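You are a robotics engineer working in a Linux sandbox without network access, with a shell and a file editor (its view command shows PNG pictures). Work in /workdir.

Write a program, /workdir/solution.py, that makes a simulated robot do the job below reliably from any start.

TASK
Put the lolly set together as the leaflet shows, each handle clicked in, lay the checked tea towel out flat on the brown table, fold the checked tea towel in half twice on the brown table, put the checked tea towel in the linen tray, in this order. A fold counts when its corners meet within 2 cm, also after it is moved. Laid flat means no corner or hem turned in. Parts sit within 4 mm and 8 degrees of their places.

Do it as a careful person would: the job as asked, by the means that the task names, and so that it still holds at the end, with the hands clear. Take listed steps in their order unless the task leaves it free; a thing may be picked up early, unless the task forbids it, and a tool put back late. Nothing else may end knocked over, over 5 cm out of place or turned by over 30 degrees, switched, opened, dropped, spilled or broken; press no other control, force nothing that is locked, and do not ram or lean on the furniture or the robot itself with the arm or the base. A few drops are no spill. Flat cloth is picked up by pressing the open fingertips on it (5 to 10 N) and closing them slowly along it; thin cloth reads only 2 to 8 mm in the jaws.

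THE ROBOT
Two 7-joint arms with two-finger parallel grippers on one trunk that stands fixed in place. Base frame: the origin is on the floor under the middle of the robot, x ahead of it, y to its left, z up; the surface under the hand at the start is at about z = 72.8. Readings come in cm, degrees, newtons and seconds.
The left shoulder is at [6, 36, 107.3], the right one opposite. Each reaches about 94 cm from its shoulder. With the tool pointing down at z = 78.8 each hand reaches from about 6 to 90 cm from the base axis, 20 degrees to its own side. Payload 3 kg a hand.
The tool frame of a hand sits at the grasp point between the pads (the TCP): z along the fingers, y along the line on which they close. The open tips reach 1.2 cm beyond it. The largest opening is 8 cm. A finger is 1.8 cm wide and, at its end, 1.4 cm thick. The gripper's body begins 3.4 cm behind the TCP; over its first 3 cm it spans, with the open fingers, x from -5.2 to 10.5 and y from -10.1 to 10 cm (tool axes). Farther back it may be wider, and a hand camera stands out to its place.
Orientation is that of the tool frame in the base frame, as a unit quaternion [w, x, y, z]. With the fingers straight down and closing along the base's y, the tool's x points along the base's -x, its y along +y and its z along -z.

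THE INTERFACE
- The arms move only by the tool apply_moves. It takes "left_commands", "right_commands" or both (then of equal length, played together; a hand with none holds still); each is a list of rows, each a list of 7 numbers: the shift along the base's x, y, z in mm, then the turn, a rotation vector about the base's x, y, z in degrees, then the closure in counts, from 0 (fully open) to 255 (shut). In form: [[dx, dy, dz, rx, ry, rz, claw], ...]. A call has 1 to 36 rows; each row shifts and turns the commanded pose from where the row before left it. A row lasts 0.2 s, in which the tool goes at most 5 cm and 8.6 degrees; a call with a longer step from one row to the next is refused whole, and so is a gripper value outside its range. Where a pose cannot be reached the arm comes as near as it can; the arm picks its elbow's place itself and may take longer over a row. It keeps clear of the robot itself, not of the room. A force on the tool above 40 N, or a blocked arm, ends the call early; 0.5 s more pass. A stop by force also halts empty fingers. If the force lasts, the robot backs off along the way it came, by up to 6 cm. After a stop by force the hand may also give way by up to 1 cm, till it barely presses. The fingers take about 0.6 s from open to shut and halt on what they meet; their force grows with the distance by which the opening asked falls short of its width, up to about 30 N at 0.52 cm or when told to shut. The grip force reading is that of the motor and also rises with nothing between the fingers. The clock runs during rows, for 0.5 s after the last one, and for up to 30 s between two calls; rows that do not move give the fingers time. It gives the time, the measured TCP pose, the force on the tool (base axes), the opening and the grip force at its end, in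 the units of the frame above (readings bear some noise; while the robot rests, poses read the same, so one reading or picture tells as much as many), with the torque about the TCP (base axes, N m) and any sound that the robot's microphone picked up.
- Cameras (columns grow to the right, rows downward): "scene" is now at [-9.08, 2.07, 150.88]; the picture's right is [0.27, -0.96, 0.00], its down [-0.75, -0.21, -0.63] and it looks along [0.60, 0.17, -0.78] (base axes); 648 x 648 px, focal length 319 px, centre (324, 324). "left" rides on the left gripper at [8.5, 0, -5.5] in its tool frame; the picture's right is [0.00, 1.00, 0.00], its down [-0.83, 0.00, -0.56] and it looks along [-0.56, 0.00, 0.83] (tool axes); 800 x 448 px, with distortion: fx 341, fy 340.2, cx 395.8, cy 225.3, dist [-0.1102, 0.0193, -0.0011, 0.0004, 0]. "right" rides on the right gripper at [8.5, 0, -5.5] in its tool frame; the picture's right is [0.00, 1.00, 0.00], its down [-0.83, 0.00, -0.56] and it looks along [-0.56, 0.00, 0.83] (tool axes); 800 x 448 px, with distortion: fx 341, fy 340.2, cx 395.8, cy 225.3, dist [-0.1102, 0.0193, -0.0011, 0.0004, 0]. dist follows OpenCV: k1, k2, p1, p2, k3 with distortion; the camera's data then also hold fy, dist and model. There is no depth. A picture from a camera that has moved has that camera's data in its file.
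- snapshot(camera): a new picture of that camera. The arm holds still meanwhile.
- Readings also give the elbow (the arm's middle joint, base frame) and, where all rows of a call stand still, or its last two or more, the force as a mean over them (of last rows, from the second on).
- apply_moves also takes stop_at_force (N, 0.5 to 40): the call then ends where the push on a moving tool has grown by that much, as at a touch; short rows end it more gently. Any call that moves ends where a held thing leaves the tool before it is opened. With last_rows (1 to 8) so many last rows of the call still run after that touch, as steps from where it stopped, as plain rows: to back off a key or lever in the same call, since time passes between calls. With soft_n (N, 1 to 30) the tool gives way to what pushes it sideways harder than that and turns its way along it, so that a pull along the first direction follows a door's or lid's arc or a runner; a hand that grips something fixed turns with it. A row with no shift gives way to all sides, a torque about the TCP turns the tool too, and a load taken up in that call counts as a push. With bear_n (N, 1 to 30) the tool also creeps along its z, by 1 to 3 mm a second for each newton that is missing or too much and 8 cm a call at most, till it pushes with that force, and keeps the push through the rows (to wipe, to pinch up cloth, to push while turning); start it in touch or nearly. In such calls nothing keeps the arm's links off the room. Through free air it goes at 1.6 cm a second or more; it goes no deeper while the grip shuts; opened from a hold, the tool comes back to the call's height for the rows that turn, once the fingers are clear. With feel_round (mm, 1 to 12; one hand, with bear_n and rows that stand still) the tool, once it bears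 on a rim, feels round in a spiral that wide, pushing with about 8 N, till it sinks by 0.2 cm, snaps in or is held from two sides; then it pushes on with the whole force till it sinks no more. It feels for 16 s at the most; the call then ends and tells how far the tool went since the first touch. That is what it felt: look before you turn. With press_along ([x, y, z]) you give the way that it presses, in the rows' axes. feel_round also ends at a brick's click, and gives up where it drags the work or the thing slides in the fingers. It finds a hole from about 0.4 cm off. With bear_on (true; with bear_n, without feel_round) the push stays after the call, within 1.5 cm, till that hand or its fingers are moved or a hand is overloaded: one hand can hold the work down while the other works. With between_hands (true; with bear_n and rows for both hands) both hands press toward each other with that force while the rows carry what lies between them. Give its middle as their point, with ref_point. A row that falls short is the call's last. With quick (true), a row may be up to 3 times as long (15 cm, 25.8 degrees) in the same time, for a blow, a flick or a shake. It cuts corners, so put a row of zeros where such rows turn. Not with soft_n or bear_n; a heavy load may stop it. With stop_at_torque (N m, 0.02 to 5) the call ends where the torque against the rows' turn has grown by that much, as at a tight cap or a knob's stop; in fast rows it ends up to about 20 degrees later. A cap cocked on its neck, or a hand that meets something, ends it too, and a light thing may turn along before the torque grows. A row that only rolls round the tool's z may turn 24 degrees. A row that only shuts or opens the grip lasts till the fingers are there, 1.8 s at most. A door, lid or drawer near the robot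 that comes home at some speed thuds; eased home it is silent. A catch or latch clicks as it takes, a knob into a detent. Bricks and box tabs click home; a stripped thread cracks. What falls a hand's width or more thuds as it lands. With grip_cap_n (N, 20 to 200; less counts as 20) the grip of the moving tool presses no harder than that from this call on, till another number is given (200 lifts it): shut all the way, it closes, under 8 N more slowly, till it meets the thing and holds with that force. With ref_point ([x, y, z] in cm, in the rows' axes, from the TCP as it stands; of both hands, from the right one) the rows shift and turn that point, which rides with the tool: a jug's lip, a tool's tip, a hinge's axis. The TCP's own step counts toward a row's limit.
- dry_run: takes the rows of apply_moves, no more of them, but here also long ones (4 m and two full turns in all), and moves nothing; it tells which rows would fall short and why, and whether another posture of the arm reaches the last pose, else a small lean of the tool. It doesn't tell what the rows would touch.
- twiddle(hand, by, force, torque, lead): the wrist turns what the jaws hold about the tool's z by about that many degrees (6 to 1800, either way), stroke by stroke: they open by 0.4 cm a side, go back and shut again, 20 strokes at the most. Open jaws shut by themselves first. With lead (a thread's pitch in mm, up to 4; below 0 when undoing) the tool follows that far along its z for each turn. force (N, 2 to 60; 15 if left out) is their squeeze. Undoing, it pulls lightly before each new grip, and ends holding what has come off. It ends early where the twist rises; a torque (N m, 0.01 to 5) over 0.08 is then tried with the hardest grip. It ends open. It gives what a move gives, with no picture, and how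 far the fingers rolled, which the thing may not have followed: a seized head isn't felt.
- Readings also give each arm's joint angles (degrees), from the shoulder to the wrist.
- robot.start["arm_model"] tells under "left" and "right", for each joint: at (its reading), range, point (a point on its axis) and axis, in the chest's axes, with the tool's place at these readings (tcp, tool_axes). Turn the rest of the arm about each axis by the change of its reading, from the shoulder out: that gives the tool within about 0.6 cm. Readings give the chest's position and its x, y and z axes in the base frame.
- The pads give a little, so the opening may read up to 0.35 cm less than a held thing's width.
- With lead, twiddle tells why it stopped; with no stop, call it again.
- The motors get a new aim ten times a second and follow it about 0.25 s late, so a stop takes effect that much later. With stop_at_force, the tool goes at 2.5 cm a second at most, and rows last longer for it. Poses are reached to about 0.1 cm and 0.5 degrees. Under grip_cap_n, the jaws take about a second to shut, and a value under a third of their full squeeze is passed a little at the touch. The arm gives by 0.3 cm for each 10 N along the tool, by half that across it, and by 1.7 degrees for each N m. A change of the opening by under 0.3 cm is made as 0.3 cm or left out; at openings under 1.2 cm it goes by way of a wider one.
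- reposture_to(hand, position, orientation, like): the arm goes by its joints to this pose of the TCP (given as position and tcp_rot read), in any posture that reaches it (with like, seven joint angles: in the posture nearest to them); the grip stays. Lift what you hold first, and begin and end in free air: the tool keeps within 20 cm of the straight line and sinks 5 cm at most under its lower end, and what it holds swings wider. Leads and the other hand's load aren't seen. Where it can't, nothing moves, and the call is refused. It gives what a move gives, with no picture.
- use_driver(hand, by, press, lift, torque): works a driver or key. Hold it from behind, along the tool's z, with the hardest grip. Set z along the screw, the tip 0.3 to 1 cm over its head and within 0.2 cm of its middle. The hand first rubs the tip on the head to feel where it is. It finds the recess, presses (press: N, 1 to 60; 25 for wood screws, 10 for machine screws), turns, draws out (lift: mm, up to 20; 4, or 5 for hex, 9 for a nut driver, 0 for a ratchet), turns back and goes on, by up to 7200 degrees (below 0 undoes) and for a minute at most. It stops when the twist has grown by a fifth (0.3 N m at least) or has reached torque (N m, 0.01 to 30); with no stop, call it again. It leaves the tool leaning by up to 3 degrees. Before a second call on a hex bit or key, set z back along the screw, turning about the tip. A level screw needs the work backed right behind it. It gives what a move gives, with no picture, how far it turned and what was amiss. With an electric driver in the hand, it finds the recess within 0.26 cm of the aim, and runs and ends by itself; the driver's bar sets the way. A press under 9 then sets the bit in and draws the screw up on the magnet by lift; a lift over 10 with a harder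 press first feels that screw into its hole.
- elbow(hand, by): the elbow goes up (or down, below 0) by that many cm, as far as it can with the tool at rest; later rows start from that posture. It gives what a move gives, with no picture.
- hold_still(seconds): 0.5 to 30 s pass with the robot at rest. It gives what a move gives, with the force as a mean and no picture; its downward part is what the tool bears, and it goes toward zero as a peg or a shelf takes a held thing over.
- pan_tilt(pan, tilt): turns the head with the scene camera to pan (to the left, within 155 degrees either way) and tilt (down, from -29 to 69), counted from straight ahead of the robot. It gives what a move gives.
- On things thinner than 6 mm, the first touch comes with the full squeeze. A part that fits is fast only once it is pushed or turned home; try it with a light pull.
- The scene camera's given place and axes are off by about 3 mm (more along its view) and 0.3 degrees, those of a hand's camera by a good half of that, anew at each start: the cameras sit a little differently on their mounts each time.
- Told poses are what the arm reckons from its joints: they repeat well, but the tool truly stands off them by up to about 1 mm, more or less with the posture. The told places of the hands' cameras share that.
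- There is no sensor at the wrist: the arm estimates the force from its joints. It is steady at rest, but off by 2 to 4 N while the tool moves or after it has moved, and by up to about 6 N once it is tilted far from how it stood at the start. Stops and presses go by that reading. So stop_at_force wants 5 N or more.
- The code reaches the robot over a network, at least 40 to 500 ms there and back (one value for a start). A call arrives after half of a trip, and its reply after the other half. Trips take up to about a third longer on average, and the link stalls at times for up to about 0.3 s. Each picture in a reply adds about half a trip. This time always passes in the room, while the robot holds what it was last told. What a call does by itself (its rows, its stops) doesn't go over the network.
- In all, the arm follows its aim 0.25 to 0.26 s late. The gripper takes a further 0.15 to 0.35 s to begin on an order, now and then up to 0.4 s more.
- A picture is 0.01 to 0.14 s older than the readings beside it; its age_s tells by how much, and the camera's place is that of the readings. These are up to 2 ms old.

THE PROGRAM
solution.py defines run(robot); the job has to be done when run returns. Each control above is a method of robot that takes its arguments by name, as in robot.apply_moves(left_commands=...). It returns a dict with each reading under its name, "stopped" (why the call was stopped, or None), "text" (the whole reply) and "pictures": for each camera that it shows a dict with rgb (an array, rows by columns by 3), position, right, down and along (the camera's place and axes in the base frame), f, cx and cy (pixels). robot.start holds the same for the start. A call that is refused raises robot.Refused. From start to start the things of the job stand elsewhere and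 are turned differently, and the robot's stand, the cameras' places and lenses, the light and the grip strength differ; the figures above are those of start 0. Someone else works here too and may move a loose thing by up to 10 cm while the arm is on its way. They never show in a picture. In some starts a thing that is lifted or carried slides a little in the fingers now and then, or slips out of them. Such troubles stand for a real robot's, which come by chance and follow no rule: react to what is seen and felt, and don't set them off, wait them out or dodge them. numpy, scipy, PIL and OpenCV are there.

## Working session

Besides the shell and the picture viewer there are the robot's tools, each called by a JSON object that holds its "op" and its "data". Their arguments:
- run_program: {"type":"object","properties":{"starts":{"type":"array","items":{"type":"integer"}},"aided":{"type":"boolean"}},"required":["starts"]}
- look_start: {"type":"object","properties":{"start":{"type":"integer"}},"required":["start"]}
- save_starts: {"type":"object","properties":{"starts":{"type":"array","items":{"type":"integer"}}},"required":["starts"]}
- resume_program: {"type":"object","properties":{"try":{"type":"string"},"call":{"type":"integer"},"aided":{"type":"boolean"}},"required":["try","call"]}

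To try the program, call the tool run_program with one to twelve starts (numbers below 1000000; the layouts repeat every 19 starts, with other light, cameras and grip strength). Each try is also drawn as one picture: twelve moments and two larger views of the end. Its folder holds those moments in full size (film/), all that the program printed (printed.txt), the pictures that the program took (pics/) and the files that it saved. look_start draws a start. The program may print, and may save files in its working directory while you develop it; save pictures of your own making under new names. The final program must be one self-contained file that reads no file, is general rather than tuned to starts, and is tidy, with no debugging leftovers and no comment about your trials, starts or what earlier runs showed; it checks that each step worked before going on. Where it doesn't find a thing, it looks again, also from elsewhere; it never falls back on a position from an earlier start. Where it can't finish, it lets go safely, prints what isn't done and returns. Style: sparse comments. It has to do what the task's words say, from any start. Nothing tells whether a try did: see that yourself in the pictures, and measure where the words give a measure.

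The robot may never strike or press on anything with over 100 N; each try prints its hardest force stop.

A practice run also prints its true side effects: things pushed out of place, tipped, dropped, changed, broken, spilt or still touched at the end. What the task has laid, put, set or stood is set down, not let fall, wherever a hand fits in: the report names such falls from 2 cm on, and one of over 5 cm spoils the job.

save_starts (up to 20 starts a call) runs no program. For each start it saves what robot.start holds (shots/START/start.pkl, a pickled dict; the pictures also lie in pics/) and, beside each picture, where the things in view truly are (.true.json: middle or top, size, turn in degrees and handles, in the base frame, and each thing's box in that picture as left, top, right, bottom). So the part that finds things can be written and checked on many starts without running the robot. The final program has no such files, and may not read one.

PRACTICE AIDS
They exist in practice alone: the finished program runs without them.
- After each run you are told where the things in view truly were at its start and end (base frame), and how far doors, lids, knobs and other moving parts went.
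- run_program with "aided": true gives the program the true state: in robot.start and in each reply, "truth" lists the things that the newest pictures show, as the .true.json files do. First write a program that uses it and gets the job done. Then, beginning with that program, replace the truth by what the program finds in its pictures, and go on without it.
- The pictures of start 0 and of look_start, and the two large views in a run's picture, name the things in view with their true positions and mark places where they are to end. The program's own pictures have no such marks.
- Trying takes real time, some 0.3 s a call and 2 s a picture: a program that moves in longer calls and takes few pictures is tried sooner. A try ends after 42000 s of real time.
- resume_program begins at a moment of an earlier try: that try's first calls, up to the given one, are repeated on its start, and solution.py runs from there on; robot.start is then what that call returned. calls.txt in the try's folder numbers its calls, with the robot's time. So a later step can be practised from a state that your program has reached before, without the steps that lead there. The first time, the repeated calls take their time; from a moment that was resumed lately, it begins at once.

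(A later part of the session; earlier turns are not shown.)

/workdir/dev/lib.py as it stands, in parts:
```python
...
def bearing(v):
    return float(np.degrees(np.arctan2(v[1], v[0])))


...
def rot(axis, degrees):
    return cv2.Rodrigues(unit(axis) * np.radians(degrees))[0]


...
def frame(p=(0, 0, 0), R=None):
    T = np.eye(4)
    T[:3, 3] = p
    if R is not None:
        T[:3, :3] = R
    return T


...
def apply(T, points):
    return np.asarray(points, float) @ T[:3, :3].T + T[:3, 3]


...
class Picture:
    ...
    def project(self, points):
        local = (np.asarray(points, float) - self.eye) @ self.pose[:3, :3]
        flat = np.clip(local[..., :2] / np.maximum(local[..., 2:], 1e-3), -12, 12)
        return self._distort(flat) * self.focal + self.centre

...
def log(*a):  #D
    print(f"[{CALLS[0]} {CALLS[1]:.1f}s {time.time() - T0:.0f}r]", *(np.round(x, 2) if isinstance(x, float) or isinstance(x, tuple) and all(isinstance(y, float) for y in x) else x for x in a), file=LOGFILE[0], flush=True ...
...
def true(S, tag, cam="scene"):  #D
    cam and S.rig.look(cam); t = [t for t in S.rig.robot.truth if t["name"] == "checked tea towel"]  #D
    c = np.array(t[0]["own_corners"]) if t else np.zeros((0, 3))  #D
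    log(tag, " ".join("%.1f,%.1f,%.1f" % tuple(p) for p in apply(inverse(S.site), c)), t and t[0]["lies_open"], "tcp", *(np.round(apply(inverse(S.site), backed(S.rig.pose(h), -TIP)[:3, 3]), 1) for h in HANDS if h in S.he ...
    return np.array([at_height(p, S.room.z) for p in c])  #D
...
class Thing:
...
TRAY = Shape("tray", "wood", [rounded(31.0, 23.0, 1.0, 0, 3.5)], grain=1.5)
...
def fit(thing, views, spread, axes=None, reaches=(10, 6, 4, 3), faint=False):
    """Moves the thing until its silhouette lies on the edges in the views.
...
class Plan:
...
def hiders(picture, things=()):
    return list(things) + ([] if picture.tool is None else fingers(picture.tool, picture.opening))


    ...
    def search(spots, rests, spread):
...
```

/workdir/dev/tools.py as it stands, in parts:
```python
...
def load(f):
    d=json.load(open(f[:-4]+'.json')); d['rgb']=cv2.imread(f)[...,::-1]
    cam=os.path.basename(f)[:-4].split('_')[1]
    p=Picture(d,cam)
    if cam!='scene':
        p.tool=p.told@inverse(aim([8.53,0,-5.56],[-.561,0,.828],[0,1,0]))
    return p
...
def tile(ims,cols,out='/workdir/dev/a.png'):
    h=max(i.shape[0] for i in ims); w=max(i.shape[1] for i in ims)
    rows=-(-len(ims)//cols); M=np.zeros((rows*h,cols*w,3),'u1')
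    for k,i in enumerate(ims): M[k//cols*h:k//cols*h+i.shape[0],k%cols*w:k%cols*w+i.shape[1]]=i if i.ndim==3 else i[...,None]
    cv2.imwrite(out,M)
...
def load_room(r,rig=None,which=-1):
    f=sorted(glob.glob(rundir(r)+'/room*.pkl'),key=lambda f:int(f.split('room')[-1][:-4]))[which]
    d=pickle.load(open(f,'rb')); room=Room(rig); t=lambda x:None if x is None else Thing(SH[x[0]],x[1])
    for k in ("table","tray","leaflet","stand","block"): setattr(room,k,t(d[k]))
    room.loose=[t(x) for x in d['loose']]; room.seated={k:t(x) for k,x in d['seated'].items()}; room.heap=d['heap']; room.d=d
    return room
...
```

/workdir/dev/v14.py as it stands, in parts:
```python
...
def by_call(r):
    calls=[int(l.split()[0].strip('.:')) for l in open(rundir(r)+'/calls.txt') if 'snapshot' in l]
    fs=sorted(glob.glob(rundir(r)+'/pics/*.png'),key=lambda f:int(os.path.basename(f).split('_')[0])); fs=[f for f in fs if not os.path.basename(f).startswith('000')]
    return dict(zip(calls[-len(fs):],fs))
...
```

```bash
cd /workdir && cat src/18_room.py; grep -n "def find_tray" -A40 src/16_world.py
```

```text
class Room:
    """What stands where, and moves of the arms that keep clear of it."""

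    def __init__(self, rig):
        self.rig = rig
        self.table = self.rim = self.tray = self.leaflet = self.stand = self.block = None
        self.loose, self.seated, self.carried, self.pinched = [], {}, {}, {}
        self.heap, self.felt = np.zeros((0, 3)), False

    @property
    def z(self):
        return TABLE_HEIGHT if self.table is None else self.table.pose[2, 3]

    def things(self, but=None):
        fixed = [self.tray, self.leaflet, self.stand, self.block]
        return [t for t in fixed + self.loose + list(self.seated.values()) if t is not None and t is not but]

    def obstacles(self, but=None):
        return np.vstack([np.zeros((1, 3))] + [t.skin for t in self.things(but)])

    def hand_room(self, parts, points):
        return min(clearance(parts, points), *(p.lowest - self.z for p in parts))

    def arm_room(self, hand, joints, points):
        balls = self.rig.arms[hand].balls(joints)[0]
        high = points[points[:, 2] > balls[:, 2].min() - ARM_RADIUS - 4]
        return norm(balls[:, None] - high).min(initial=balls[:, 2].min() - self.z) - ARM_RADIUS

    def room_between(self, joints):
        """Distance from each arm to the other arm and hand."""
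        balls = {h: self.rig.arms[h].balls(joints[h])[0] for h in HANDS}
        room = norm(balls["left"][:, None] - balls["right"]).min() - 2 * ARM_RADIUS
        for hand in HANDS:
            body = Thing(GRIPPER, self.rig.arms[hand].tool_at(joints[hand]))
            room = min(room, body.distance(balls[OTHER[hand]]).min() - ARM_RADIUS)
        return room

    def solids(self, hand, tool):
        parts = hand_parts(tool, self.rig.asked[hand])
        if hand in self.carried:
            shape, hold = self.carried[hand]
            parts.append(Thing(shape, tool @ inverse(hold)))
        return parts

    def raised(self, pose, level):
        return shifted(pose, max(0.0, self.z + level - pose[2, 3]) * Z)

    def ways(self, hand, start, goal):
        """Ways from one pose with its joints to another, which rise over what stands between.

        The tool turns as evenly turning joints would turn it. With a part in the hand, the ways that
        keep it low and far from the table's rim come first.
        """
        arm, relief, shares = self.rig.arms[hand], self.relief(), np.linspace(0, 1, 41)
        poses = np.array(arm.path(start[1], goal[1], start[0], goal[0], shares))
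        solids = self.solids(hand, np.eye(4))
        cloud = np.unique(skin_of(solids).round(), axis=0) @ poses[:, :3, :3].transpose(0, 2, 1)
        tracks, (a, b), found = [poses[:, :3, 3]], poses[[0, -1], :3, 3], []
        if hand in self.carried:
            for bulge, (early, late) in itertools.product((0, 7, -7, 14, -14, 21, -21), ((0, 1), (0, 0.5), (0.5, 1))):
                s = ramp(shares, early, late)[:, None]
                tracks.append(a + s * (b - a) + bulge * np.sin(np.pi * s) * unit(np.cross(b - a, Z)))
        for track, spare in itertools.product(tracks, (0, 8, 18)):
            points = track[:, None] + cloud
            lift = (self.z + relief(points) - points[..., 2]).max(1) + spare + 1.5 * (hand not in self.carried) * np.sin(np.pi * shares)
            lift = ndimage.maximum_filter1d(np.maximum(lift, 0), 3)
            track = track + (lift - 50 * np.abs(shares[:, None] - shares)).max(1, keepdims=True) * Z
            load = track + poses[:, :3, :3] @ solids[-1].middle
            risk = load[:, 2] + (0.7 * np.maximum(18 - self.run_off(load), 0) if hand in self.carried else 0)
            found.append((risk.max() + risk.mean() + 0.04 * norm(np.diff(load, axis=0)).sum() + 0.1 * spare, track))
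        steps = np.clip(np.arange(-4, len(shares) + 4), 0, len(shares) - 1)
        for _, track in sorted(found, key=lambda way: way[0]):
            way = poses[steps]
            way[:, :3, 3] = np.vstack([np.linspace(a, track[0], 5)[:-1], track, np.linspace(track[-1], b, 5)[1:]])
            joints, slack = arm.solve(way, start[1] + shares[steps, None] * (goal[1] - start[1]), 12)
            if slack.min() >= 0:
                yield way, joints

    def mutual_room(self, now, ways):
        room = 3.0
        for k in range(1, len(next(iter(ways.values()))[0]), 2):
            tools, joints = ({h: ways[h][part][k] if h in ways else now[h][part] for h in HANDS} for part in (0, 1))
            room = min(room, self.room_between(joints))
            if gap(*tools.values())[0] < 40:
                room = clearance(self.solids("left", tools["left"]), skin_of(self.solids("right", tools["right"])), room)
        return room

    def route(self, now, goals):
        """The first ways to the goals on which the arms have room, and that room."""
        points, chosen, least = self.obstacles(), {}, np.inf
        for hand in sorted(goals, key=lambda h: h not in self.carried):
            best = -np.inf, None
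            for way in itertools.islice(self.ways(hand, now[hand], goals[hand]), 30):
                rooms = np.array([self.arm_room(hand, joints, points) for joints in way[1]])
                room = min(rooms[:7].min() + max(1.0, 1.5 - rooms[0]), rooms[7:-6].min(), rooms[-6:].min() + 1.0)
                if room > best[0] and len(chosen) + 1 == len(goals):
                    room = min(room, self.mutual_room(now, {**chosen, hand: way}))
                if room > best[0] + 0.2:
                    best = room, way
                if room > 1.2:
                    break
            if best[1] is None:
                return best
            least, chosen[hand] = min(least, best[0]), best[1]
        return least, chosen

    def travel(self, goals, seeds=None):
        """Takes the hands to their goals, one after the other if need be."""
        rig, best, stops = self.rig, (-np.inf, []), {}
        for hand, goal in goals.items():
            (joints,), (slack,) = rig.arms[hand].solve(goal, (seeds or {}).get(hand))
            if slack < 0:
                raise Failure(f"a goal is out of the {hand} arm's reach")
            if not rig.is_at(hand, goal, 0.2):
                stops[hand] = goal, joints
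        homes = {h: (self.home(h), rig.arms[h].solve(self.home(h))[0][0]) for h in stops if h not in self.carried}
        orders = [[stops] if stops else []]
        if len(stops) == 2:
            orders += [[{a: stops[a]}, {b: stops[b]}] for a, b in OTHER.items()]
            orders += [[{b: homes[b]}, {a: stops[a]}, {b: stops[b]}] for a, b in OTHER.items() if b in homes]
        elif homes:
            orders.append([homes, stops])
        for posture, order in itertools.product((rig.joints, lambda h: rig.arms[h].solve(rig.pose(h))[0][0]), orders):
            now, legs, room = {h: (rig.pose(h), posture(h)) for h in HANDS}, [], np.inf
            for leg in order:
                free, ways = self.route(now, leg)
                now, legs, room = {**now, **leg}, legs + [ways], min(room, free)
            if room > best[0] + 0.3:
                best = room, legs
            if room > 1.0:
                break
        log("travel", list(goals), round(best[0], 1), [list(w) for w in best[1]]) if best[0] < 1.2 or len(best[1]) > 1 else 0  #D
        if best[0] < 0.3:
            raise Failure("there is no clear way for the arms")
        for ways in best[1]:
            [log("    high", h, *(round(f([self.solids(h, t)[-1].middle[2] - self.z for t in ways[h][0]]), 1) for f in (np.mean, np.max))) for h in ways if h in self.carried]  #D
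            self.check(rig.swing(ways, 2.5 if set(ways) & set(self.carried) else 4.6), {h: way[0][-1] for h, way in ways.items()})

    def go(self, goals, **options):
        if not all(self.rig.is_at(h, goal, 0.05) for h, goal in goals.items()):
            stopped = self.rig.move_both(goals, **options)
            if not stopped and not all(self.rig.is_at(h, goal, 0.3) for h, goal in goals.items()):
                stopped = self.rig.move_both(goals)
            for hand, goal in goals.items():
                if not stopped and not self.rig.is_at(hand, goal):
                    self.rig.break_out(hand, goal, 22.0)
            self.check(stopped, goals)

    def check(self, stopped, goals):
        if stopped:
            raise Failure(f"a move was stopped: {stopped}")
        if not all(self.rig.is_at(h, goal, 0.6) for h, goal in goals.items()):
            log(self.rig.state["text"])  #D
            raise Failure("a hand did not get to its goal")

    def home(self, hand):
        return down([42, 50 * SIDE[hand], self.z + 48], 0, 20)

    def park(self, hands=HANDS):
        rig = self.rig
        for _ in range(4):
            with contextlib.suppress(Failure):
                return self.travel({h: self.home(h) for h in hands})
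            log("PARK escape")  #D
            for hand in hands:
                way = [shifted(rig.pose(hand), 4 * Z + out * unit(self.home(hand)[:3, 3] - rig.place(hand))) for out in (0, 7)]
                if not rig.move(hand, way, speed=1.5) and not rig.is_at(hand, way[-1], 3.0):
                    with contextlib.suppress(Failure):
                        rig.break_out(hand, self.raised(way[-1], 35), 3.0)
        raise Failure("the arms do not get clear")

    def vantage(self, hand, target, distance, yaw, lean=-12):
        """The reachable pose nearest to the wished one from which a hand's camera looks at the target."""
        poses, costs = [], []
        for turn, tilt, scale in itertools.product((0, 20, -20, 45, -45), (0, 12, -12, 24, -24, 40), (1, 0.8, 1.2)):
            tool = down((0, 0, 0), yaw + turn, lean + tilt)
            camera = tool @ self.rig.mounts[hand]
            poses.append(shifted(tool, target - scale * distance * camera[:3, 2] - camera[:3, 3]))
            costs.append(abs(turn) + abs(tilt) + 60 * abs(scale - 1))
        joints, slack = self.rig.arms[hand].solve(poses)
        points = self.obstacles()
        for k in np.argsort(costs + 2 * np.maximum(22 - slack, 0)):
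            if slack[k] > 3 and min(self.hand_room(hand_parts(poses[k], OPEN), points),
                                    self.arm_room(hand, joints[k], points),
                                    self.room_between({hand: joints[k], OTHER[hand]: self.rig.joints(OTHER[hand])})) > 2.5:
                return poses[k]
        return None

    def look_at(self, hand, target, distance, yaws, lean=-12):
        pictures = []
        for yaw in yaws:
            pose = self.vantage(hand, target, distance, yaw, lean)
            if pose is not None:
                self.travel({hand: pose})
                pictures.append(self.rig.look(hand))
        return pictures

    def hidden(self, picture):
        """Pixels in which the robot hides the table."""
        rig, things = self.rig, hiders(picture)
        arms = np.zeros((picture.height, picture.width), np.uint8)
        for hand in set(HANDS) - {picture.camera}:
            things += hand_parts(rig.pose(hand), rig.opening(hand))
            for ball in [*rig.arms[hand].balls(rig.joints(hand))[0], *rig.arms[hand].housings(rig.joints(hand))]:
                Thing(BALL, frame(ball)).draw(picture, arms)
        return shadow(picture, things, 3) | (arms > 0)

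    def towel_site(self, but=()):
        """The best place for the open towel, its long side across."""
        sites = np.array([frame((x, y, 0), rot(Z, turn)) for turn, x, y in
                          itertools.product(range(-9, 10, 3), np.arange(19, 27, 0.5), range(-8, 22))])
        corners = np.array([apply(site, CORNERS) for site in sites])
        points = apply(inverse(self.table.pose), np.vstack([t.skin for t in self.things() if t not in but]))
        points = points[points[:, 2] < 2]
        free = np.array([(np.abs(apply(inverse(site), points)) - CORNERS[0])[:, :2].max(1).min() for site in sites])
        reach = np.max([self.rig.arms[h].span(apply(self.table.pose, corners[:, k])) for k, h in enumerate(HANDS)], 0)
        lacks = np.maximum([5 - free, 4.5 - corners[..., 0].min(1), (reach - 82) / 2], 0)
        k = np.argmin((lacks ** 2).sum(0) + 0.1 * reach)
        return self.table.pose @ sites[k]

    def rim_site(self, but=()):
        """The place on the table's rim, in front of the robot, behind which there is room for the towel folded once."""
        front = apply(inverse(self.table.pose), 15 * X)[1]
        sites = [self.table.pose @ frame((-1.2, front + left, 0)) for left in range(16)]
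        points = skin_of(t for t in self.things() if t not in but)
        lacks = [max(4.5 - Thing(LANE, site).distance(points).min(), 0) for site in sites]
        cramps = [max(29 - self.elbow_room(site), 0) for site in sites]
        return sites[np.argmin(np.square(lacks) + np.square(cramps) + np.arange(16))]

    def elbow_room(self, site):
        return min(self.rig.arms[h].span(apply(site, [-3, 10.5 * SIDE[h], 0])) for h in HANDS)

    def calibrate_cameras(self):
        pictures = {h: [] for h in HANDS}
        for width in (5.0, 1.5):
            self.rig.grip(HANDS, width)
            for hand in HANDS:
                pictures[hand].append(self.rig.look(hand))
        for hand in HANDS:
            error, share = calibrate_mount(pictures[hand])
            log("mount", error[:3, 3], share)  #D
            if share > 0.4:
                self.rig.mount_errors[hand] = error

    def find_furniture(self):
        for pan, tilt in ((0, 45), (15, 40), (-15, 50)):
            self.rig.turn_head(pan, tilt)
            picture = self.rig.look("scene")
            self.table = self.rig.table = self.table or find_table(picture, self.z)
            if self.table:
                self.tray = self.tray or find_tray(picture, self.table)
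                self.leaflet = self.leaflet or find_leaflet(picture, self.table)
                self.heap = find_heap(picture, self.table)
            if self.tray and self.leaflet:
                return
        if self.table is None:
            raise Failure("the table was not found")

    def feel_table(self, pictures):
        """Finds the table's height by a touch where the pictures show it bare."""
        plan, rig = Plan(self.table.pose, (0, 48), (-63, 10), 0.5), self.rig
        bare = np.max([plan.lay(p, colour_map(p, "brown")) for p in pictures], 0) > 0.5
        bare &= np.max([plan.lay(p, colour_map(p, c)) for p in pictures for c in ("orange", "green", "blue")], 0) < 0.5
        taken = plan.points[morph(~bare, cv2.MORPH_OPEN, 1)]
        spots, rim, free = self.free_spots((40, 68), (-60, 10))
        free = np.min([free, cKDTree(taken).query(spots)[0], 2 * rim], 0)
        tools = [down(spots[k] + TIP * Z, yaw) for k in np.argsort(-free)[:12] for yaw in (0, 30, -30, 60, -60, 90)]
        points, rig.asked["right"] = np.vstack([self.obstacles(), taken + 6 * Z]), 1.5
        touch = max((tool for tool, slack in zip(tools, rig.arms["right"].solve([shifted(t, 16 * Z) for t in tools])[1])
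                     if slack > 8), key=lambda tool: clearance(hand_parts(tool, 1.5), points), default=tools[0])
        self.travel({"right": shifted(touch, 16 * Z)})
        rig.move("right", shifted(touch, 2.5 * Z), speed=0.5, stop_at_force=8)
        if not rig.probe("right", shifted(touch, -2.5 * Z), 0.2, 6) or not rig.is_at("right", touch, 2.4):
            raise Failure("the table is not where it was seen")
        rise, self.felt = (rig.place("right")[2] - touch[2, 3]) * Z, True
        for thing in [self.table] + self.things():
            thing.pose = shifted(thing.pose, rise)
        self.go({"right": shifted(touch, 16 * Z)})

    def rim_distance(self, points):
        local = apply(inverse(self.table.pose), points)
        return np.min([local[:, 0], 70 - local[:, 0], 64 - np.abs(local[:, 1])], 0)

    def run_off(self, points):
        """How far a part that falls there may skid and still lie on the table within reach."""
        return np.minimum(self.rim_distance(points), 92 - np.min([arm.span(points) for arm in self.rig.arms.values()], 0))

    def free_spots(self, xs, ys):
        """Places on the table and the distance of each from its rim and from the nearest thing."""
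        spots = Plan(frame(self.z * Z), xs, ys, 2.0).points.reshape(-1, 3)
        taken = cKDTree(np.vstack([self.obstacles(), self.heap])[:, :2])
        return spots, self.rim_distance(spots), taken.query(spots[:, :2])[0]

    def relief(self):
        """A function that tells how high over the table a hand has to keep at given points."""
        plan = Plan(frame(), (0, 140), (-130, 130), 1.0)
        heights = np.full(plan.points.shape[:2], 2.0, np.float32)
        points = np.vstack([self.obstacles() + 2 * Z, self.heap + 1.5 * Z])
        columns, rows = np.clip(plan.cells(points).round().astype(int), 0, (139, 259)).T
        np.maximum.at(heights, (rows, columns), points[:, 2] - self.z)
        heights = cv2.dilate(heights, disc(2))
        return lambda places: sample(heights, plan.cells(places), cv2.INTER_NEAREST)


76:def find_tray(picture, table, expected=None):
77-    plan = Plan(table.pose, (0, 70), (-68, 68), 0.5)
78-    wood = cv2.GaussianBlur(plan.lay(picture, colour_map(picture, "wood"), 2.5), (0, 0), 1.5) > 0.35
79-    wood = largest(morph(ndimage.binary_fill_holes(wood), cv2.MORPH_OPEN, 3), wood)
80-    trays = [Thing(TRAY, expected.pose)] if expected else []
81-    if wood.sum() > 1600:
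82-        middle, turn, _, _ = rectangle(plan.place(cells_of(wood)))
83-        trays.append(Thing(TRAY, frame(middle, rot(Z, turn))))
84-    shares = [fit(tray, [(picture, hiders(picture))], (2, 2, 0, 0, 0, 5)) for tray in trays]
85-    log("tray shares", np.array(shares))  #D
86-    return trays[np.argmax(shares)] if max(shares, default=0) > 0.4 else None
87-
88-
89-def find_leaflet(picture, table):
90-    plan = Plan(table.pose, (25, 66), (-64, 64), 0.5)
91-    covered = (plan.lay(picture, colour_map(picture, "pale")) > 0.5) & ~(plan.lay(picture, towel_map(picture)) > 0.5)
92-    sheet = largest(morph(morph(covered, cv2.MORPH_CLOSE, 1), cv2.MORPH_OPEN, 1))
93-    lines = np.flatnonzero(sheet.any(1))
94-    if len(lines) < 40:
95-        return None
96-    foot = plan.place(np.column_stack([sheet[lines].argmax(1), lines]))
97-    on_line = max((np.abs((foot - a) @ np.cross(unit(b - a), Z)) < 0.6 for a, b in zip(foot, foot[25:])), key=np.sum)
98-    first, last = foot[on_line][[0, -1]]
99-    along = unit(last - first)
100-    leaflet = Thing(LEAFLET, aim(last - 21 * along + 9.65 * np.cross(along, Z), Z, np.cross(along, Z)))
101-    fit(leaflet, [(picture, ())], (1, 1, 0, 0, 0, 2), reaches=(5, 3))
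102-    return leaflet
103-
104-
105-def find_heap(picture, table):
106-    """Points that fill the crumpled towel."""
107-    plan = Plan(table.pose, (0, 70), (-50, 64), 1.5)
108-    footprint = plan.lay(picture, towel_map(picture)) > 0.5
109-    return np.vstack([plan.points[footprint & (plan.lay(picture, towel_map(picture), z) > 0.5)] + z * Z for z in (0.5, 2, 3.5)])
110-
111-
112-def coverage(thing, pictures, others):
113-    """Share of the thing's unhidden outside that shows its colour."""
114-    inner = thing.middle + 0.85 * (thing.skin - thing.middle)
115-    seen = [np.zeros(1)]
116-    for picture in pictures:
```

```bash
cd /workdir && for s in 78 85; do grep -n "SPIKE" runs/118_start$s/log.txt | cut -c1-140 | tail -12; done; ls runs/118_start78; grep -n -i "force" runs/118_start78/calls.txt | head -5; cat dev/lr.sh; cat dev/sm.py
```

```text
302:[649 1390.5s 2073r]    SPIKE stopped in row 14 (left hand): the force on the tool passed its limit at 67 N (t
306:[659 1412.8s 2142r]    SPIKE stopped in row 13 (right hand): the force on the tool passed its limit at 40 N (
340:[789 1752.2s 2997r]    SPIKE stopped in row 7 (left hand): the force on the tool passed its limit at 40 N (th
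380:[929 2100.3s 3942r]    SPIKE stopped in row 4 (left hand): the force on the tool passed its limit at 40 N (th
384:[939 2126.3s 4008r]    SPIKE stopped in row 12 (right hand): the force on the tool passed its limit at 40 N (
417:[1048 2400.3s 4598r]    SPIKE stopped in row 12 (left hand): the force on the tool passed its limit at 40 N (t
422:[1074 2458.0s 4712r]    SPIKE stopped in row 9 (left hand): the force on the tool passed its limit at 43 N (th
441:[1144 2656.6s 5206r]    SPIKE stopped in row 16 (right hand): the force on the tool passed its limit at 45 N (
233:[461 1059.7s 1496r]    SPIKE stopped in row 10 (left hand): the held thing left the tool; the commanded pose 
261:[543 1292.4s 2059r]    SPIKE stopped in row 3 (right hand): the force on the tool passed its limit at 74 N (t
301:[677 1659.5s 3078r]    SPIKE stopped in row 7 (right hand): the force on the tool passed its limit at 40 N (t
314:[730 1809.3s 3503r]    SPIKE stopped in row 10 (right hand): the held thing left the tool; the commanded pose
334:[798 2010.8s 3952r]    SPIKE stopped in row 6 (right hand): the force on the tool passed its limit at 53 N (t
calls.txt
film
film.png
log.txt
notes.pkl
pics
printed.txt
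room124.pkl
room213.pkl
room237.pkl
room26.pkl
room330.pkl
room441.pkl
room48.pkl
room530.pkl
room549.pkl
room551.pkl
solution.py
#!/bin/bash
# lr.sh run from to [width]
awk -v a=$2 -v b=$3 '/^\[/{n=substr($1,2)+0} n>=a&&n<=b' /workdir/runs/$1/log.txt | grep -E "^\[|out of reach|joint angles" | grep -vE "clock:|  high " | sed -E 's/ [0-9]+s [0-9]+r//; s/approached as far as the arm can//; s/\(1 is at the shoulder\)//' | cut -c1-${4:-180}
# sm.py run-prefix [starts]: one compact line per cycle
import sys,re,glob
for d in sorted(glob.glob(f'/workdir/runs/{sys.argv[1]}_start*')):
    if sys.argv[2:] and d.split('start')[1] not in sys.argv[2:]: continue
    out=[]; on=False
    for l in open(d+'/log.txt'):
        m=re.match(r'\[(\d+) \S+ (\d+)r\]\s+(.*)',l)
        if not m: continue
        n,t,s=m.groups(); w=s.split()
        r1=lambda x:' '.join(('%.1f'%float(v)).replace('0.','.',abs(float(v))<.95) for v in re.findall(r'-?\d+\.?\d*|inf',x))
        if w[0]=='ASSEMBLED' or w[0]=='felt': on or out.append(f'{t}r'); on=True
        if not on: continue
        if w[0]=='hang': out.append('h%.0f'%float(w[1]))
        elif w[0]=='stretch': out.append('s%.0f'%float(w[2]))
        elif w[0]=='taut': out.append('t%.0f'%float(w[1]))
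        elif w[0]=='SHEET': out.append(f'c{n}')
        elif w[0]=='FLAWS': out.append('['+r1(s)+']')
        elif w[0]=='IRON': out.append('I')
        elif w[0] in('MISSED','NO','SHORT','SWUNG','REFUSED'): out.append(w[0])
        elif w[0]=='TROUBLE': out.append(f'c{n} !'+re.split(r' -?\d',s[8:])[0].replace('the towel','T')[:36]+f' {t}r\n   ')
        elif w[0] in('FOLD1','FOLD2','PACKET','SUCCESS'): out.append(f'c{n} '+w[0]+('['+r1(s[6:].split('|')[0])+']' if '|' in s else '')+' '+' '.join(re.findall(r'(?<=\d\d:)[\d.]+|(?<=max )[\d.]+',s))+(f' {t}r\n   ' if w[0]=='SUCCESS' else ''))
    print(d.split('_')[-1],*out)
```

```bash
cd /workdir && dev/lr.sh 118_start80 700 745 200; sed -n 700,745p runs/118_start80/calls.txt | cut -c1-200
```

```text
[702 1953.5s 3785r] at rim -29.0,-18.4,1.6 -28.9,-18.9,-0.3 -29.7,-18.5,-0.1 -29.2,-18.4,0.1 max 2.0 [0.0, 0.0]
[704 1960.8s 3789r]   posture left 1 [  1 -46 -19 143 -10  62 -12] [0 0 0 0 0 0 0] [0.  0.2]
[705 1962.8s 3791r]   posture right 1 [  2 -46 -20 142 -10  63 -11] [0 0 0 0 0 0 0] [0.  0.1]
[707 1964.7s 3793r] tray shares [0.94 0.94]
[707 1964.7s 3793r] tray [70.81 39.7  73.04] -0.57 [(None, -91.0)]
[707 1964.7s 3795r] berth 0.97 [32. 34.] 0
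[708 1964.7s 3798r] FOLD2 -29.0,-18.4,1.6 -28.9,-18.9,-0.3 -29.7,-18.5,-0.1 -29.2,-18.4,0.1 max 2.0 [0.0, 0.0]
[716 1987.9s 3813r] tray shares [0.94 0.95]
[716 1987.9s 3813r] tray [70.8  39.65 73.04] -0.43 [(None, -91.0)]
[724 2007.8s 3828r] tray shares [0.93 0.93]
[724 2007.8s 3828r] tray [70.76 39.7  73.04] -0.63 [(None, -91.0)]
[732 2028.1s 3843r] tray shares [0.93 0.93]
[732 2028.1s 3843r] tray [70.81 39.66 73.04] -0.88 [(None, -91.0)]
[740 2049.1s 3857r] tray shares [0.94 0.94]
[740 2049.1s 3857r] tray [70.77 39.71 73.04] -0.6 [(None, -91.0)]
[741 2049.1s 3859r] TROUBLE the tray does not go where it should -29.0,-18.4,1.6 -28.9,-18.9,-0.3 -29.7,-18.5,-0.1 -29.2,-18.4,0.1 0.25 tcp
[745 2064.4s 3869r]   posture left 1 [  33   29   19  114  -18   21 -172] [-3  0  3  0 -4  0  3] [0.1 0.3]
700 1951.5 s apply_moves
701 1953.5 s apply_moves
702 1954.1 s snapshot
703 1958.9 s apply_moves
704 1960.8 s reposture_to
705 1962.8 s reposture_to
706 1964.7 s pan_tilt
707 1965.3 s snapshot
708 1968.8 s snapshot
709 1974.2 s apply_moves
710 1977.2 s apply_moves
711 1979.2 s apply_moves
712 1980.8 s apply_moves
713 1982.5 s apply_moves
714 1986.4 s apply_moves
715 1987.9 s pan_tilt
716 1988.5 s snapshot
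717 1994.0 s apply_moves
718 1997.0 s apply_moves
719 1999.1 s apply_moves
720 2000.8 s apply_moves
721 2002.4 s apply_moves
722 2006.2 s apply_moves
723 2007.8 s pan_tilt
724 2008.5 s snapshot
725 2013.7 s apply_moves
726 2016.8 s apply_moves
727 2018.7 s apply_moves
728 2020.4 s apply_moves
729 2022.1 s apply_moves
730 2026.6 s apply_moves
731 2028.1 s pan_tilt
732 2028.7 s snapshot
733 2034.7 s apply_moves
734 2037.7 s apply_moves
735 2039.6 s apply_moves
736 2041.2 s apply_moves
737 2042.8 s apply_moves
738 2047.5 s apply_moves
739 2049.1 s pan_tilt
740 2049.6 s snapshot
741 2050.7 s snapshot
742 2054.1 s pan_tilt
743 2054.7 s snapshot
744 2062.7 s apply_moves
745 2064.4 s reposture_to
```

```bash
cd /workdir && grep -n "tray" runs/118_start80/log.txt | cut -c1-160 | head; ls runs/118_start80/pics | head -5; cat runs/118_start80/printed.txt | head; ls shots | head -30; cat dev/v14.py; grep -n "TRAY" src/12_models.py
```

```text
4:[13 18.8s 22r] tray shares [0.94]
198:[347 883.3s 1082r] tray shares [0.93 0.93]
199:[347 883.3s 1082r] tray [70.75 39.76 73.04] -0.1 [(None, -91.0)]
300:[707 1964.7s 3793r] tray shares [0.94 0.94]
301:[707 1964.7s 3793r] tray [70.81 39.7  73.04] -0.57 [(None, -91.0)]
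304:[716 1987.9s 3813r] tray shares [0.94 0.95]
305:[716 1987.9s 3813r] tray [70.8  39.65 73.04] -0.43 [(None, -91.0)]
306:[724 2007.8s 3828r] tray shares [0.93 0.93]
307:[724 2007.8s 3828r] tray [70.76 39.7  73.04] -0.63 [(None, -91.0)]
308:[732 2028.1s 3843r] tray shares [0.93 0.93]
000_left.json
000_left.png
000_right.json
000_right.png
000_scene.json
EXC TimeoutError()
0
1
10
104
105
11
12
13
14
15
16
17
18
19
2
25
28
29
3
30
31
38
4
44
47
48
5
50
57
6
# v14.py W regex cams RUN[:i,j].. : the last picture of each camera up to the matching log line's call
from v3 import *
def by_call(r):
    calls=[int(l.split()[0].strip('.:')) for l in open(rundir(r)+'/calls.txt') if 'snapshot' in l]
    fs=sorted(glob.glob(rundir(r)+'/pics/*.png'),key=lambda f:int(os.path.basename(f).split('_')[0])); fs=[f for f in fs if not os.path.basename(f).startswith('000')]
    return dict(zip(calls[-len(fs):],fs))
if __name__=='__main__':
  ims=[]; W=int(sys.argv[1])
  for r in sys.argv[4:]:
    r,*sel=r.split(':'); num=by_call(r); room=load_room(r); room.hidden=lambda p:shadow(p,hiders(p),3)
    L=[l for l in open(rundir(r)+'/log.txt') if re.search(sys.argv[2],l)]
    for l in [L[int(i)] for i in sel[0].split(',')] if sel else L:
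        n=int(l.split()[0][1:])+int(os.environ.get('DN',0))
        for cam in sys.argv[3].split(','):
            k=max(k for k in num if k<=n and re.search(cam,num[k].split('/')[-1])); p=load(num[k]); p.table=room.table
            if os.environ.get('OUT'):
                try:
                    o=Outline(room,p); p.rgb=p.rgb.copy()
                    for q in p.project(o.points): cv2.circle(p.rgb,(int(q[0]),int(q[1])),1,(255,255,0),-1)
                    for q in p.project(o.hems): cv2.circle(p.rgb,(int(q[0]),int(q[1])),1,(255,0,0),-1)
                except Failure: pass
            if p.camera=='scene' and not os.environ.get('BOX'): im=top(p,room.towel_site()[:3,3],72,54,k=W/72,z=room.z+.2,yaw=bearing(room.table.pose[:3,0]))
            else: x,y,w,h=eval(os.environ.get('BOX','100,0,597,448')); im=cv2.resize(p.rgb[y:y+h,x:x+w,::-1],(W,W*h//w),interpolation=cv2.INTER_AREA)
            cv2.putText(im,r.split('start')[1]+' %d'%k+p.camera[0],(4,14),0,.45,(0,255,255)); ims.append(im)
  tile(ims,int(os.environ.get('COLS',4)))
20:TRAY = Shape("tray", "wood", [rounded(31.0, 23.0, 1.0, 0, 3.5)], grain=1.5)
21:TRAY_WALLS = Shape("tray", "wood", [box((s * 14.9, -11.5, 0), (s * 15.5, 11.5, 3.5)) for s in (-1, 1)]
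36:TRAY_FLOOR = 0.6
```

```bash
cd /workdir && cat src/14_fit.py; python3 - <<'E'
import json,glob
for s in (4,):
    for f in glob.glob(f'shots/{s}/pics/*scene*.true.json'):
        for t in json.load(open(f)):
            if 'tray' in t['name']: print(t)
E
```

```text
# ---------------------------------------------------------------- fitting shapes to pictures

def match_outline(thing, picture, reach, others=(), faint=False):
    """Pairs points of the thing's silhouette with the colour edges found within `reach` pixels."""
    local, outward = thing.outline(picture)
    points = apply(thing.pose, local)
    pixels = picture.project(points)
    keep = picture.inside(pixels, 4) & (picture.depth(points) > 2)
    for other in others:
        if other is not thing and keep.any():
            behind_too = other.shape.colour == thing.shape.colour
            keep[keep] = other.entry(picture.eye, points[keep], 0.15) > (1e3 if behind_too else 1.0)
    if not keep.any():
        return np.zeros((0, 3)), np.zeros((0, 2)), np.zeros((0, 2)), 0
    local, pixels = local[keep], pixels[keep]
    normals = unit(picture.project(apply(thing.pose, local + 0.02 * outward[keep])) - pixels)
    steps = np.arange(-reach - 4, reach + 4.1, 0.5)
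    lines = pixels[:, None] + steps[:, None] * normals[:, None]
    profile = sample(picture.rgb, lines).astype(np.float32)
    alike = ndimage.uniform_filter1d(sample(colour_map(picture, thing.shape.colour), lines), 3, axis=1)
    drop = alike[:, 5:-11] - alike[:, 11:-5]
    if faint:
        shade = ndimage.uniform_filter1d(np.log(profile + 10), 3, axis=1)
        drop = np.maximum(drop, alike[:, 5:-11] * np.tanh(norm(shade[:, 5:-11] - shade[:, 11:-5]) / 0.22) * 0.9)
    best = (drop * (1 - 0.35 * np.abs(steps[8:-8]) / reach)).argmax(1)
    rows = np.arange(len(best))
    window = profile[rows[:, None], best[:, None] + np.arange(2, 15)]
    change = window[:, :2].mean(1) - window[:, -2:].mean(1)
    slope = np.maximum(((window[:, :-1] - window[:, 1:]) * change[:, None]).sum(-1), 0)
    slope = np.maximum(slope - 0.3 * slope.max(1, keepdims=True), 0) + 1e-6
    offset = steps[best + 8] + slope @ np.arange(-2.75, 3, 0.5) / slope.sum(1)
    good = drop[rows, best] > 0.4
    return local[good], (pixels + offset[:, None] * normals)[good], normals[good], len(good)


def fit(thing, views, spread, axes=None, reaches=(10, 6, 4, 3), faint=False):
    """Moves the thing until its silhouette lies on the edges in the views.

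    A view is a picture with the things that may hide this one. `spread` is the expected error of
    the pose, as shifts and turns in the frame `axes`; a zero holds that freedom fixed. Returns the
    share of the silhouette that lies on an edge.
    """
    axes = frame(thing.middle) if axes is None else axes
    first = inverse(axes) @ thing.pose
    basis = np.diag(np.asarray(spread, float))[np.nonzero(spread)]
    state, errors, total = np.zeros(len(basis)), np.zeros(0), 0

    def residuals(v, matches):
        pose = axes @ twist(v @ basis) @ first
        return np.concatenate([((picture.project(apply(pose, local)) - pixels) * normals).sum(1)
                               for (picture, _), (local, pixels, normals, _) in zip(views, matches)])

    for reach in reaches:
        matches = [match_outline(thing, picture, reach, others, faint) for picture, others in views]
        total = sum(m[3] for m in matches)
        if sum(len(m[0]) for m in matches) < 8:
            return 0.0
        state, errors = robust_solve(lambda v: residuals(v, matches), state, reach / 4, 60)
        thing.pose = axes @ twist(state @ basis) @ first
    return float(ramp(np.abs(errors), 3.0, 1.0).sum() / total)


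def robust_solve(residuals, state, scale, trust):
    """Gauss-Newton with outliers weighed down and a unit prior on the state."""
    unit_steps = np.eye(len(state))
    for widen in (3, 2, 1, 1, 1):
        errors = residuals(state)
        J = np.column_stack([(residuals(state + 1e-3 * e) - errors) * 1e3 for e in unit_steps])
        weight = min(4, trust / len(errors)) / (1 + (errors / (scale * widen)) ** 2)
        state = state - np.linalg.solve(J.T @ (weight[:, None] * J) + unit_steps, J.T @ (weight * errors) + state)
    return state, residuals(state)


def calibrate_mount(pictures):
    """How a hand camera truly sits, from where it sees the pads of its own fingers."""
    spread = np.array([0.15, 0.15, 0.25, 0.05, 0.05, 0.2])
    state = np.zeros(6)

    def residuals(v, matches):
        for picture in pictures:
            picture.pose = picture.told @ twist(v * spread)
        return np.concatenate([((picture.project(apply(pad.pose, local)) - pixels) * normals).sum(1)
                               for picture, pad, (local, pixels, normals, _) in matches])

    for reach in (14, 8, 4, 3):
        matches = [(p, pad, match_outline(pad, p, reach)) for p in pictures for pad in fingers(p.tool, p.opening, PAD)]
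        state, errors = robust_solve(lambda v: residuals(v, matches), state, reach / 4, 2000)
    return twist(state * spread), float((np.abs(errors) < 1.5).sum() / sum(m[2][3] for m in matches))
```

```bash
cd /workdir && ls shots/4 shots/4/pics; grep -o '{[^{]*linen tray[^}]*}' shots/4/pics/*scene*true* | head -2; cd dev && python3 - <<'E'
from v14 import *
r='118_start80'; num=by_call(r); room=load_room(r)
ims=[]
for k in (707,716):
    p=load(num[k]); im=p.rgb[:,:,::-1].copy()
    pose=frame((70.8,39.7,73.04),rot(Z,-0.57))
    for q in p.project(apply(pose,TRAY.corners)): cv2.circle(im,(int(q[0]),int(q[1])),1,(0,0,255),-1)
    ims.append(cv2.resize(im[150:450,150:500],(700,600)))
tile(ims,2)
E
```

```text
shots/4:
pics
start.pkl

shots/4/pics:
000_left.json
000_left.png
000_right.json
000_right.png
000_scene.json
000_scene.pnggrep: shots/4/pics/*scene*true*: No such file or directory
```

View /workdir/dev/a.png

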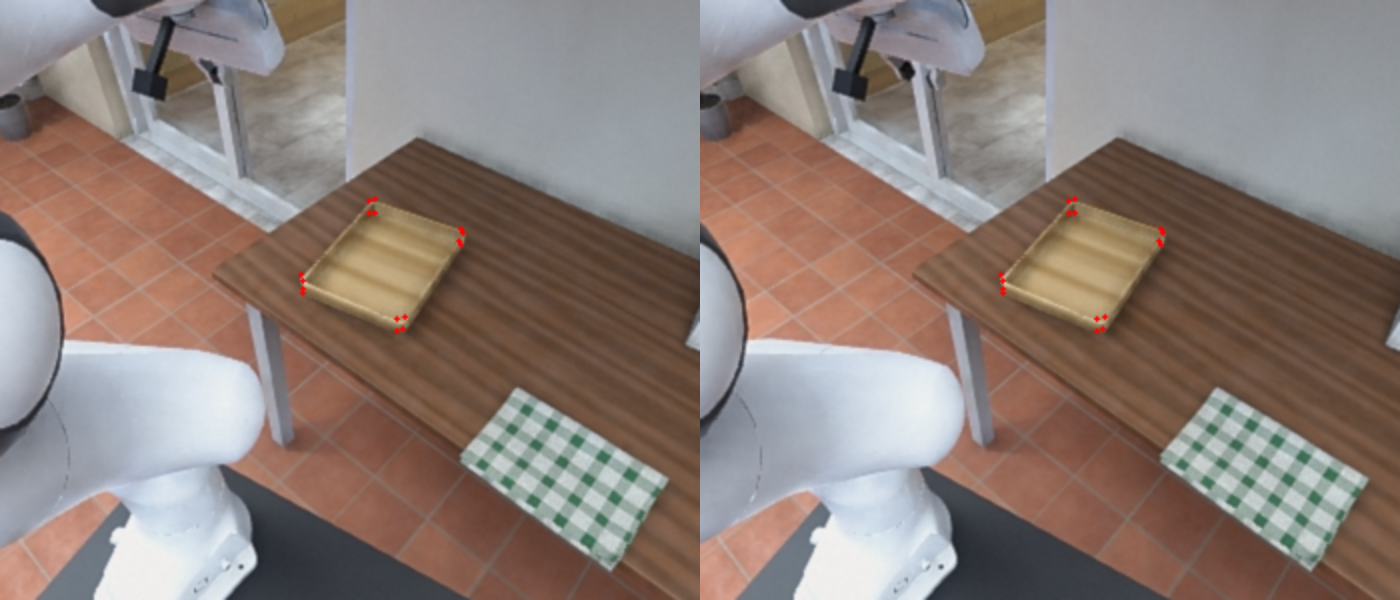

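```bash
cd /workdir && grep -h " wall " runs/11[678]_start*/log.txt | awk '{print $(NF-1)}' | sort | uniq -c | tr '\n' ' '; grep " wall " runs/118_start*/log.txt | cut -c1-120 | head -8; grep -n "pinch" runs/118_start80/log.txt | cut -c1-170 | head -12; sed -n 20,23p src/12_models.py
```

```text
      6 0.57      11 0.58      16 0.59       2 0.6 runs/118_start76/log.txt:[570 1177.3s 2221r] wall [ 0.  11.2  3.2] 0.59 29.1
runs/118_start76/log.txt:[611 1270.0s 2454r] wall [ 0.  11.2  3.2] 0.59 29.0
runs/118_start79/log.txt:[687 1530.7s 2812r] wall [ 0.  11.2  3.2] 0.57 34.9
runs/118_start79/log.txt:[728 1627.5s 3000r] wall [ 0.  11.2  3.2] 0.57 35.2
runs/118_start84/log.txt:[605 1330.6s 2582r] wall [ 0.  11.2  3.2] 0.59 39.0
runs/118_start84/log.txt:[645 1420.7s 2778r] wall [ 0.  11.2  3.2] 0.59 39.3
runs/118_start85/log.txt:[888 2219.3s 4386r] wall [ 0.  11.2  3.2] 0.59 21.9
runs/118_start85/log.txt:[928 2318.1s 4605r] wall [ 0.  11.2  3.2] 0.59 22.4
207:[374 960.6s 1194r] pinch left w [8.] touch [0.14] lean [(0, 0)] [0.54]
211:[389 1010.6s 1369r] pinch right w [7.2] touch [-0.02] lean [(0, 0)] [0.27]
215:[406 1070.1s 1549r] pinch left w [4.6] touch [-0.07] lean [(0, 0)] [0.2]
219:[423 1131.4s 1827r] pinch left w [6.6] touch [-0.04] lean [(0, 0)] [0.2]
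225:[450 1200.3s 1993r] pinch left w [6.8] touch [-0.05] lean [(0, 0)] [0.2]
230:[471 1272.6s 2171r] pinch left w [8.] touch [-0.06] lean [(0, 0)] [0.31]
234:[485 1314.4s 2315r] pinch right w [6.8] touch [-0.01] lean [(0, 0)] [0.17]
238:[502 1367.6s 2484r] pinch left w [5.6] touch [-0.04] lean [(0, 0)] [0.24]
244:[521 1433.3s 2681r] pinch left w [7.2] touch [-0.03] lean [(0, 0)] [0.27]
248:[546 1507.1s 2829r] pinch left w [6.8] touch [-0.04] lean [(0, 0)] [0.17]
251:[555 1528.8s 2881r] pinch right w [6.8] touch [-0.02] lean [(0, 0)] [0.2]
262:[591 1623.2s 3045r] pinch left right w [5.9 5.9] touch [0.19 0.23] lean [(1, 0), (1, 0)] [0.31, 0.31]
TRAY = Shape("tray", "wood", [rounded(31.0, 23.0, 1.0, 0, 3.5)], grain=1.5)
TRAY_WALLS = Shape("tray", "wood", [box((s * 14.9, -11.5, 0), (s * 15.5, 11.5, 3.5)) for s in (-1, 1)]
                   + [box((-15.5, s * 10.9, 0), (15.5, s * 11.5, 3.5)) for s in (-1, 1)], grain=1.0)
LEAFLET = Shape("leaflet", "pale", [Hull([(x, y, z) for x, z in ((-9.65, 0), (9.65, 0), (5.3, 26.4)) for y in (-21, 21)])], grain=2.0)
```

```bash
cd /workdir/dev && find /workdir -name "*.true.json" | head -3; cat > t35.py <<'E'
from v14 import *
import lib
ims=[]
for r in sorted(glob.glob('/workdir/runs/118_start*')):
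    r=r.split('/')[-1]; num=by_call(r); room=load_room(r)
    k=[k for k in sorted(num) if 'left' in num[k].split('/')[-1] and k<13][-1]
    p=load(num[k]); p.table=room.table
    tray=Thing(TRAY,room.tray.pose)
    s=fit(tray,[(p,hiders(p))],(2,2,0,0,0,3))
    print(r,k,room.tray.pose[:2,3].round(1),tray.pose[:2,3].round(1),round(bearing(room.tray.pose[:3,0]),1),round(bearing(tray.pose[:3,0]),1),round(s,2))
    im=p.rgb[:,:,::-1].copy()
    for q in p.project(apply(tray.pose,TRAY.corners)): cv2.circle(im,(int(q[0]),int(q[1])),2,(0,0,255),-1)
    ims.append(cv2.resize(im,(400,224),interpolation=cv2.INTER_AREA))
tile(ims,4)
E
python3 t35.py
```

```text
/workdir/shots/3/pics/000_scene.true.json
/workdir/shots/3/pics/000_right.true.json
/workdir/shots/3/pics/000_left.true.json
118_start76 11 [52.4 67.1] [52.3 65.7] 18.8 18.4 1.0
118_start78 11 [59.3 47. ] [57.2 46.4] -26.1 -26.5 1.0
118_start79 11 [59.4 56.9] [58.  57.1] -5.9 -5.6 1.0
118_start80 10 [71.2 40. ] [69.7 38.3] 0.3 -0.5 0.85
118_start81 10 [81.9 52.2] [81.6 52.1] -26.7 -26.6 0.97
118_start84 11 [60.  40.6] [59.5 40.3] -4.5 -4.4 1.0
118_start85 10 [58.8 40.3] [58.6 39. ] -5.2 -5.7 1.0
118_start86 11 [52.6 74.8] [52.1 74.7] 29.6 29.9 0.99
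118_start87 10 [53.1 58.5] [51.7 59.1] -14.4 -12.6 1.0
118_start89 11 [60.7 60. ] [60.3 59.8] -5.7 -5.2 1.0
118_start90 11 [75.8 26.6] [74.2 26.3] -20.5 -21.0 0.94
118_start92 11 [85.4 45.3] [84.2 45.3] -3.2 -3.7 0.91
```

View /workdir/dev/a.png

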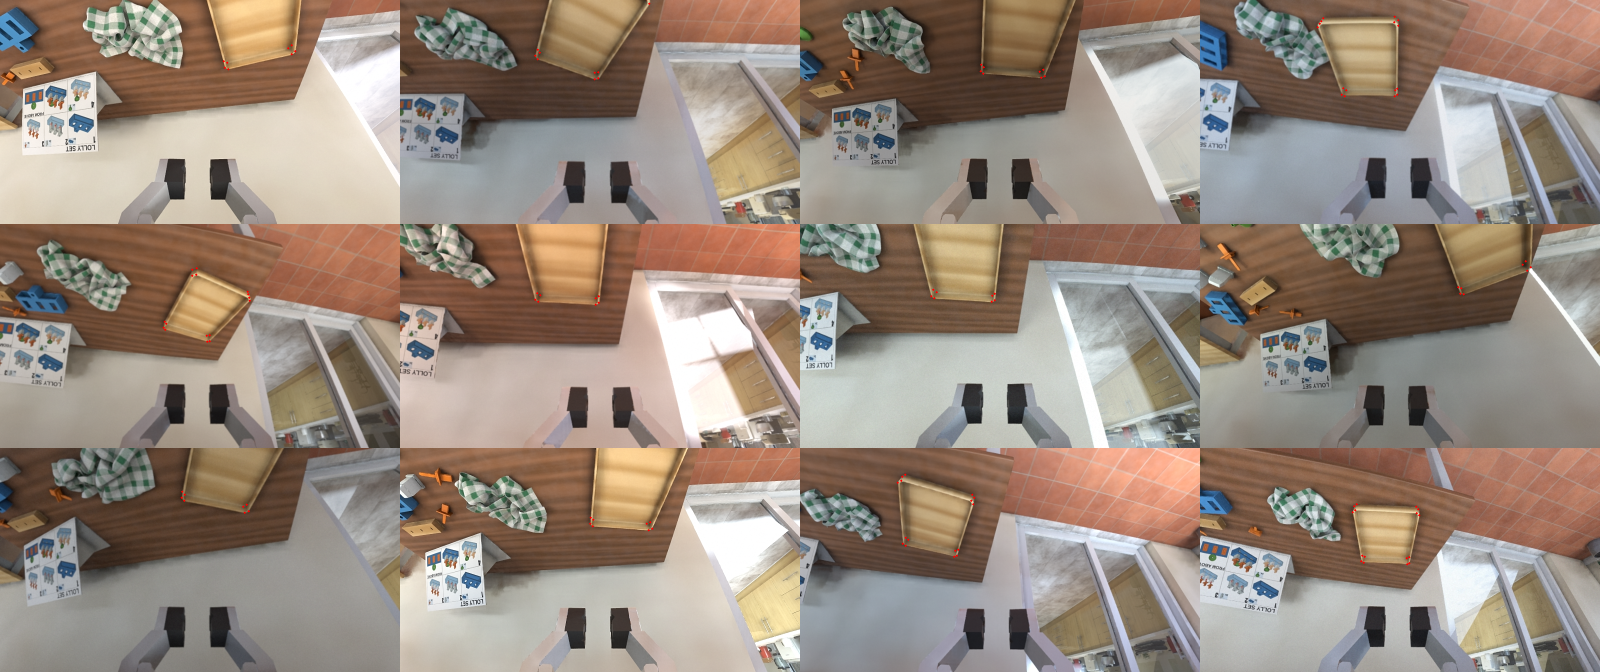

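```bash
cd /workdir && grep -h "SPIKE" runs/1[01][0-9]_start*/log.txt | grep -o "row [0-9]* .* at [0-9]* N" | awk '{print $(NF-1)}' | sort -n | uniq -c | awk '{printf "%s×%s ",$2,$1}'; echo; grep -h " pinch " runs/1[01][0-9]_start*/log.txt | wc -l; python3 - <<'E'
import glob,re
for f in sorted(glob.glob('runs/1[01][0-9]_start*/log.txt')):
    L=open(f).read().split('\n')
    for i,l in enumerate(L):
        m=re.search(r'SPIKE stopped in row (\d+) \((\w+).* at (\d+) N',l)
        if m and int(m[3])>=48:
            print(f.split('/')[1],l.split()[0],m.groups(),'|',re.sub(r'^\[.*?\] ','',L[i-1])[:30],'|',re.sub(r'^\[.*?\] ','',L[i+1])[:90])
E
```

```text
40×117 41×6 42×1 43×2 44×1 45×1 46×1 47×2 49×1 50×1 51×1 52×1 53×2 56×1 67×1 74×1 
1213
114_start38 [535 ('13', 'left', '51') | corner left [-8.17 -4.67] -46  | pinch left w [5.] touch [-0.01] lean [(0, 0)] [0.18]
115_start39 [641 ('18', 'left', '50') | corner left [12.79 53.26] -129 | pinch left w [6.4] touch [0.63] lean [(12, 0)] [0.55]
115_start43 [480 ('14', 'right', '52') | corner right [-19.32 -23.39] 3 | pinch right w [6.4] touch [0.01] lean [(0, 0)] [0.24]
117_start65 [724 ('4', 'left', '49') | corner left [-18.52  12.18] -2 | pinch left w [6.4] touch [-0.03] lean [(0, 0)] [0.2]
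118_start78 [649 ('14', 'left', '67') | corner left [-20.04  19.61] -4 | pinch left w [6.6] touch [0.] lean [(0, 0)] [0.18]
118_start84 [433 ('13', 'left', '53') | corner left [-15.    24.81] -4 | pinch left w [6.8] touch [-0.05] lean [(0, 0)] [0.21]
118_start85 [543 ('3', 'right', '74') |   posture left 1 [  18   50    | pinch left right w [5.9 5.9] touch [0.2 0.2] lean [(0, 0), (0, 0)] [0.29, 0.29]
118_start85 [798 ('6', 'right', '53') | place [ 8.43 -5.27] -60 | pinch left right w [5.9 5.9] touch [0.22 0.19] lean [(0, 0), (0, 0)] [0.27, 0.27]
118_start86 [734 ('4', 'left', '56') | corner left [-14.56  25.53] -3 | pinch left w [8.] touch [0.01] lean [(0, 0)] [0.15]
```

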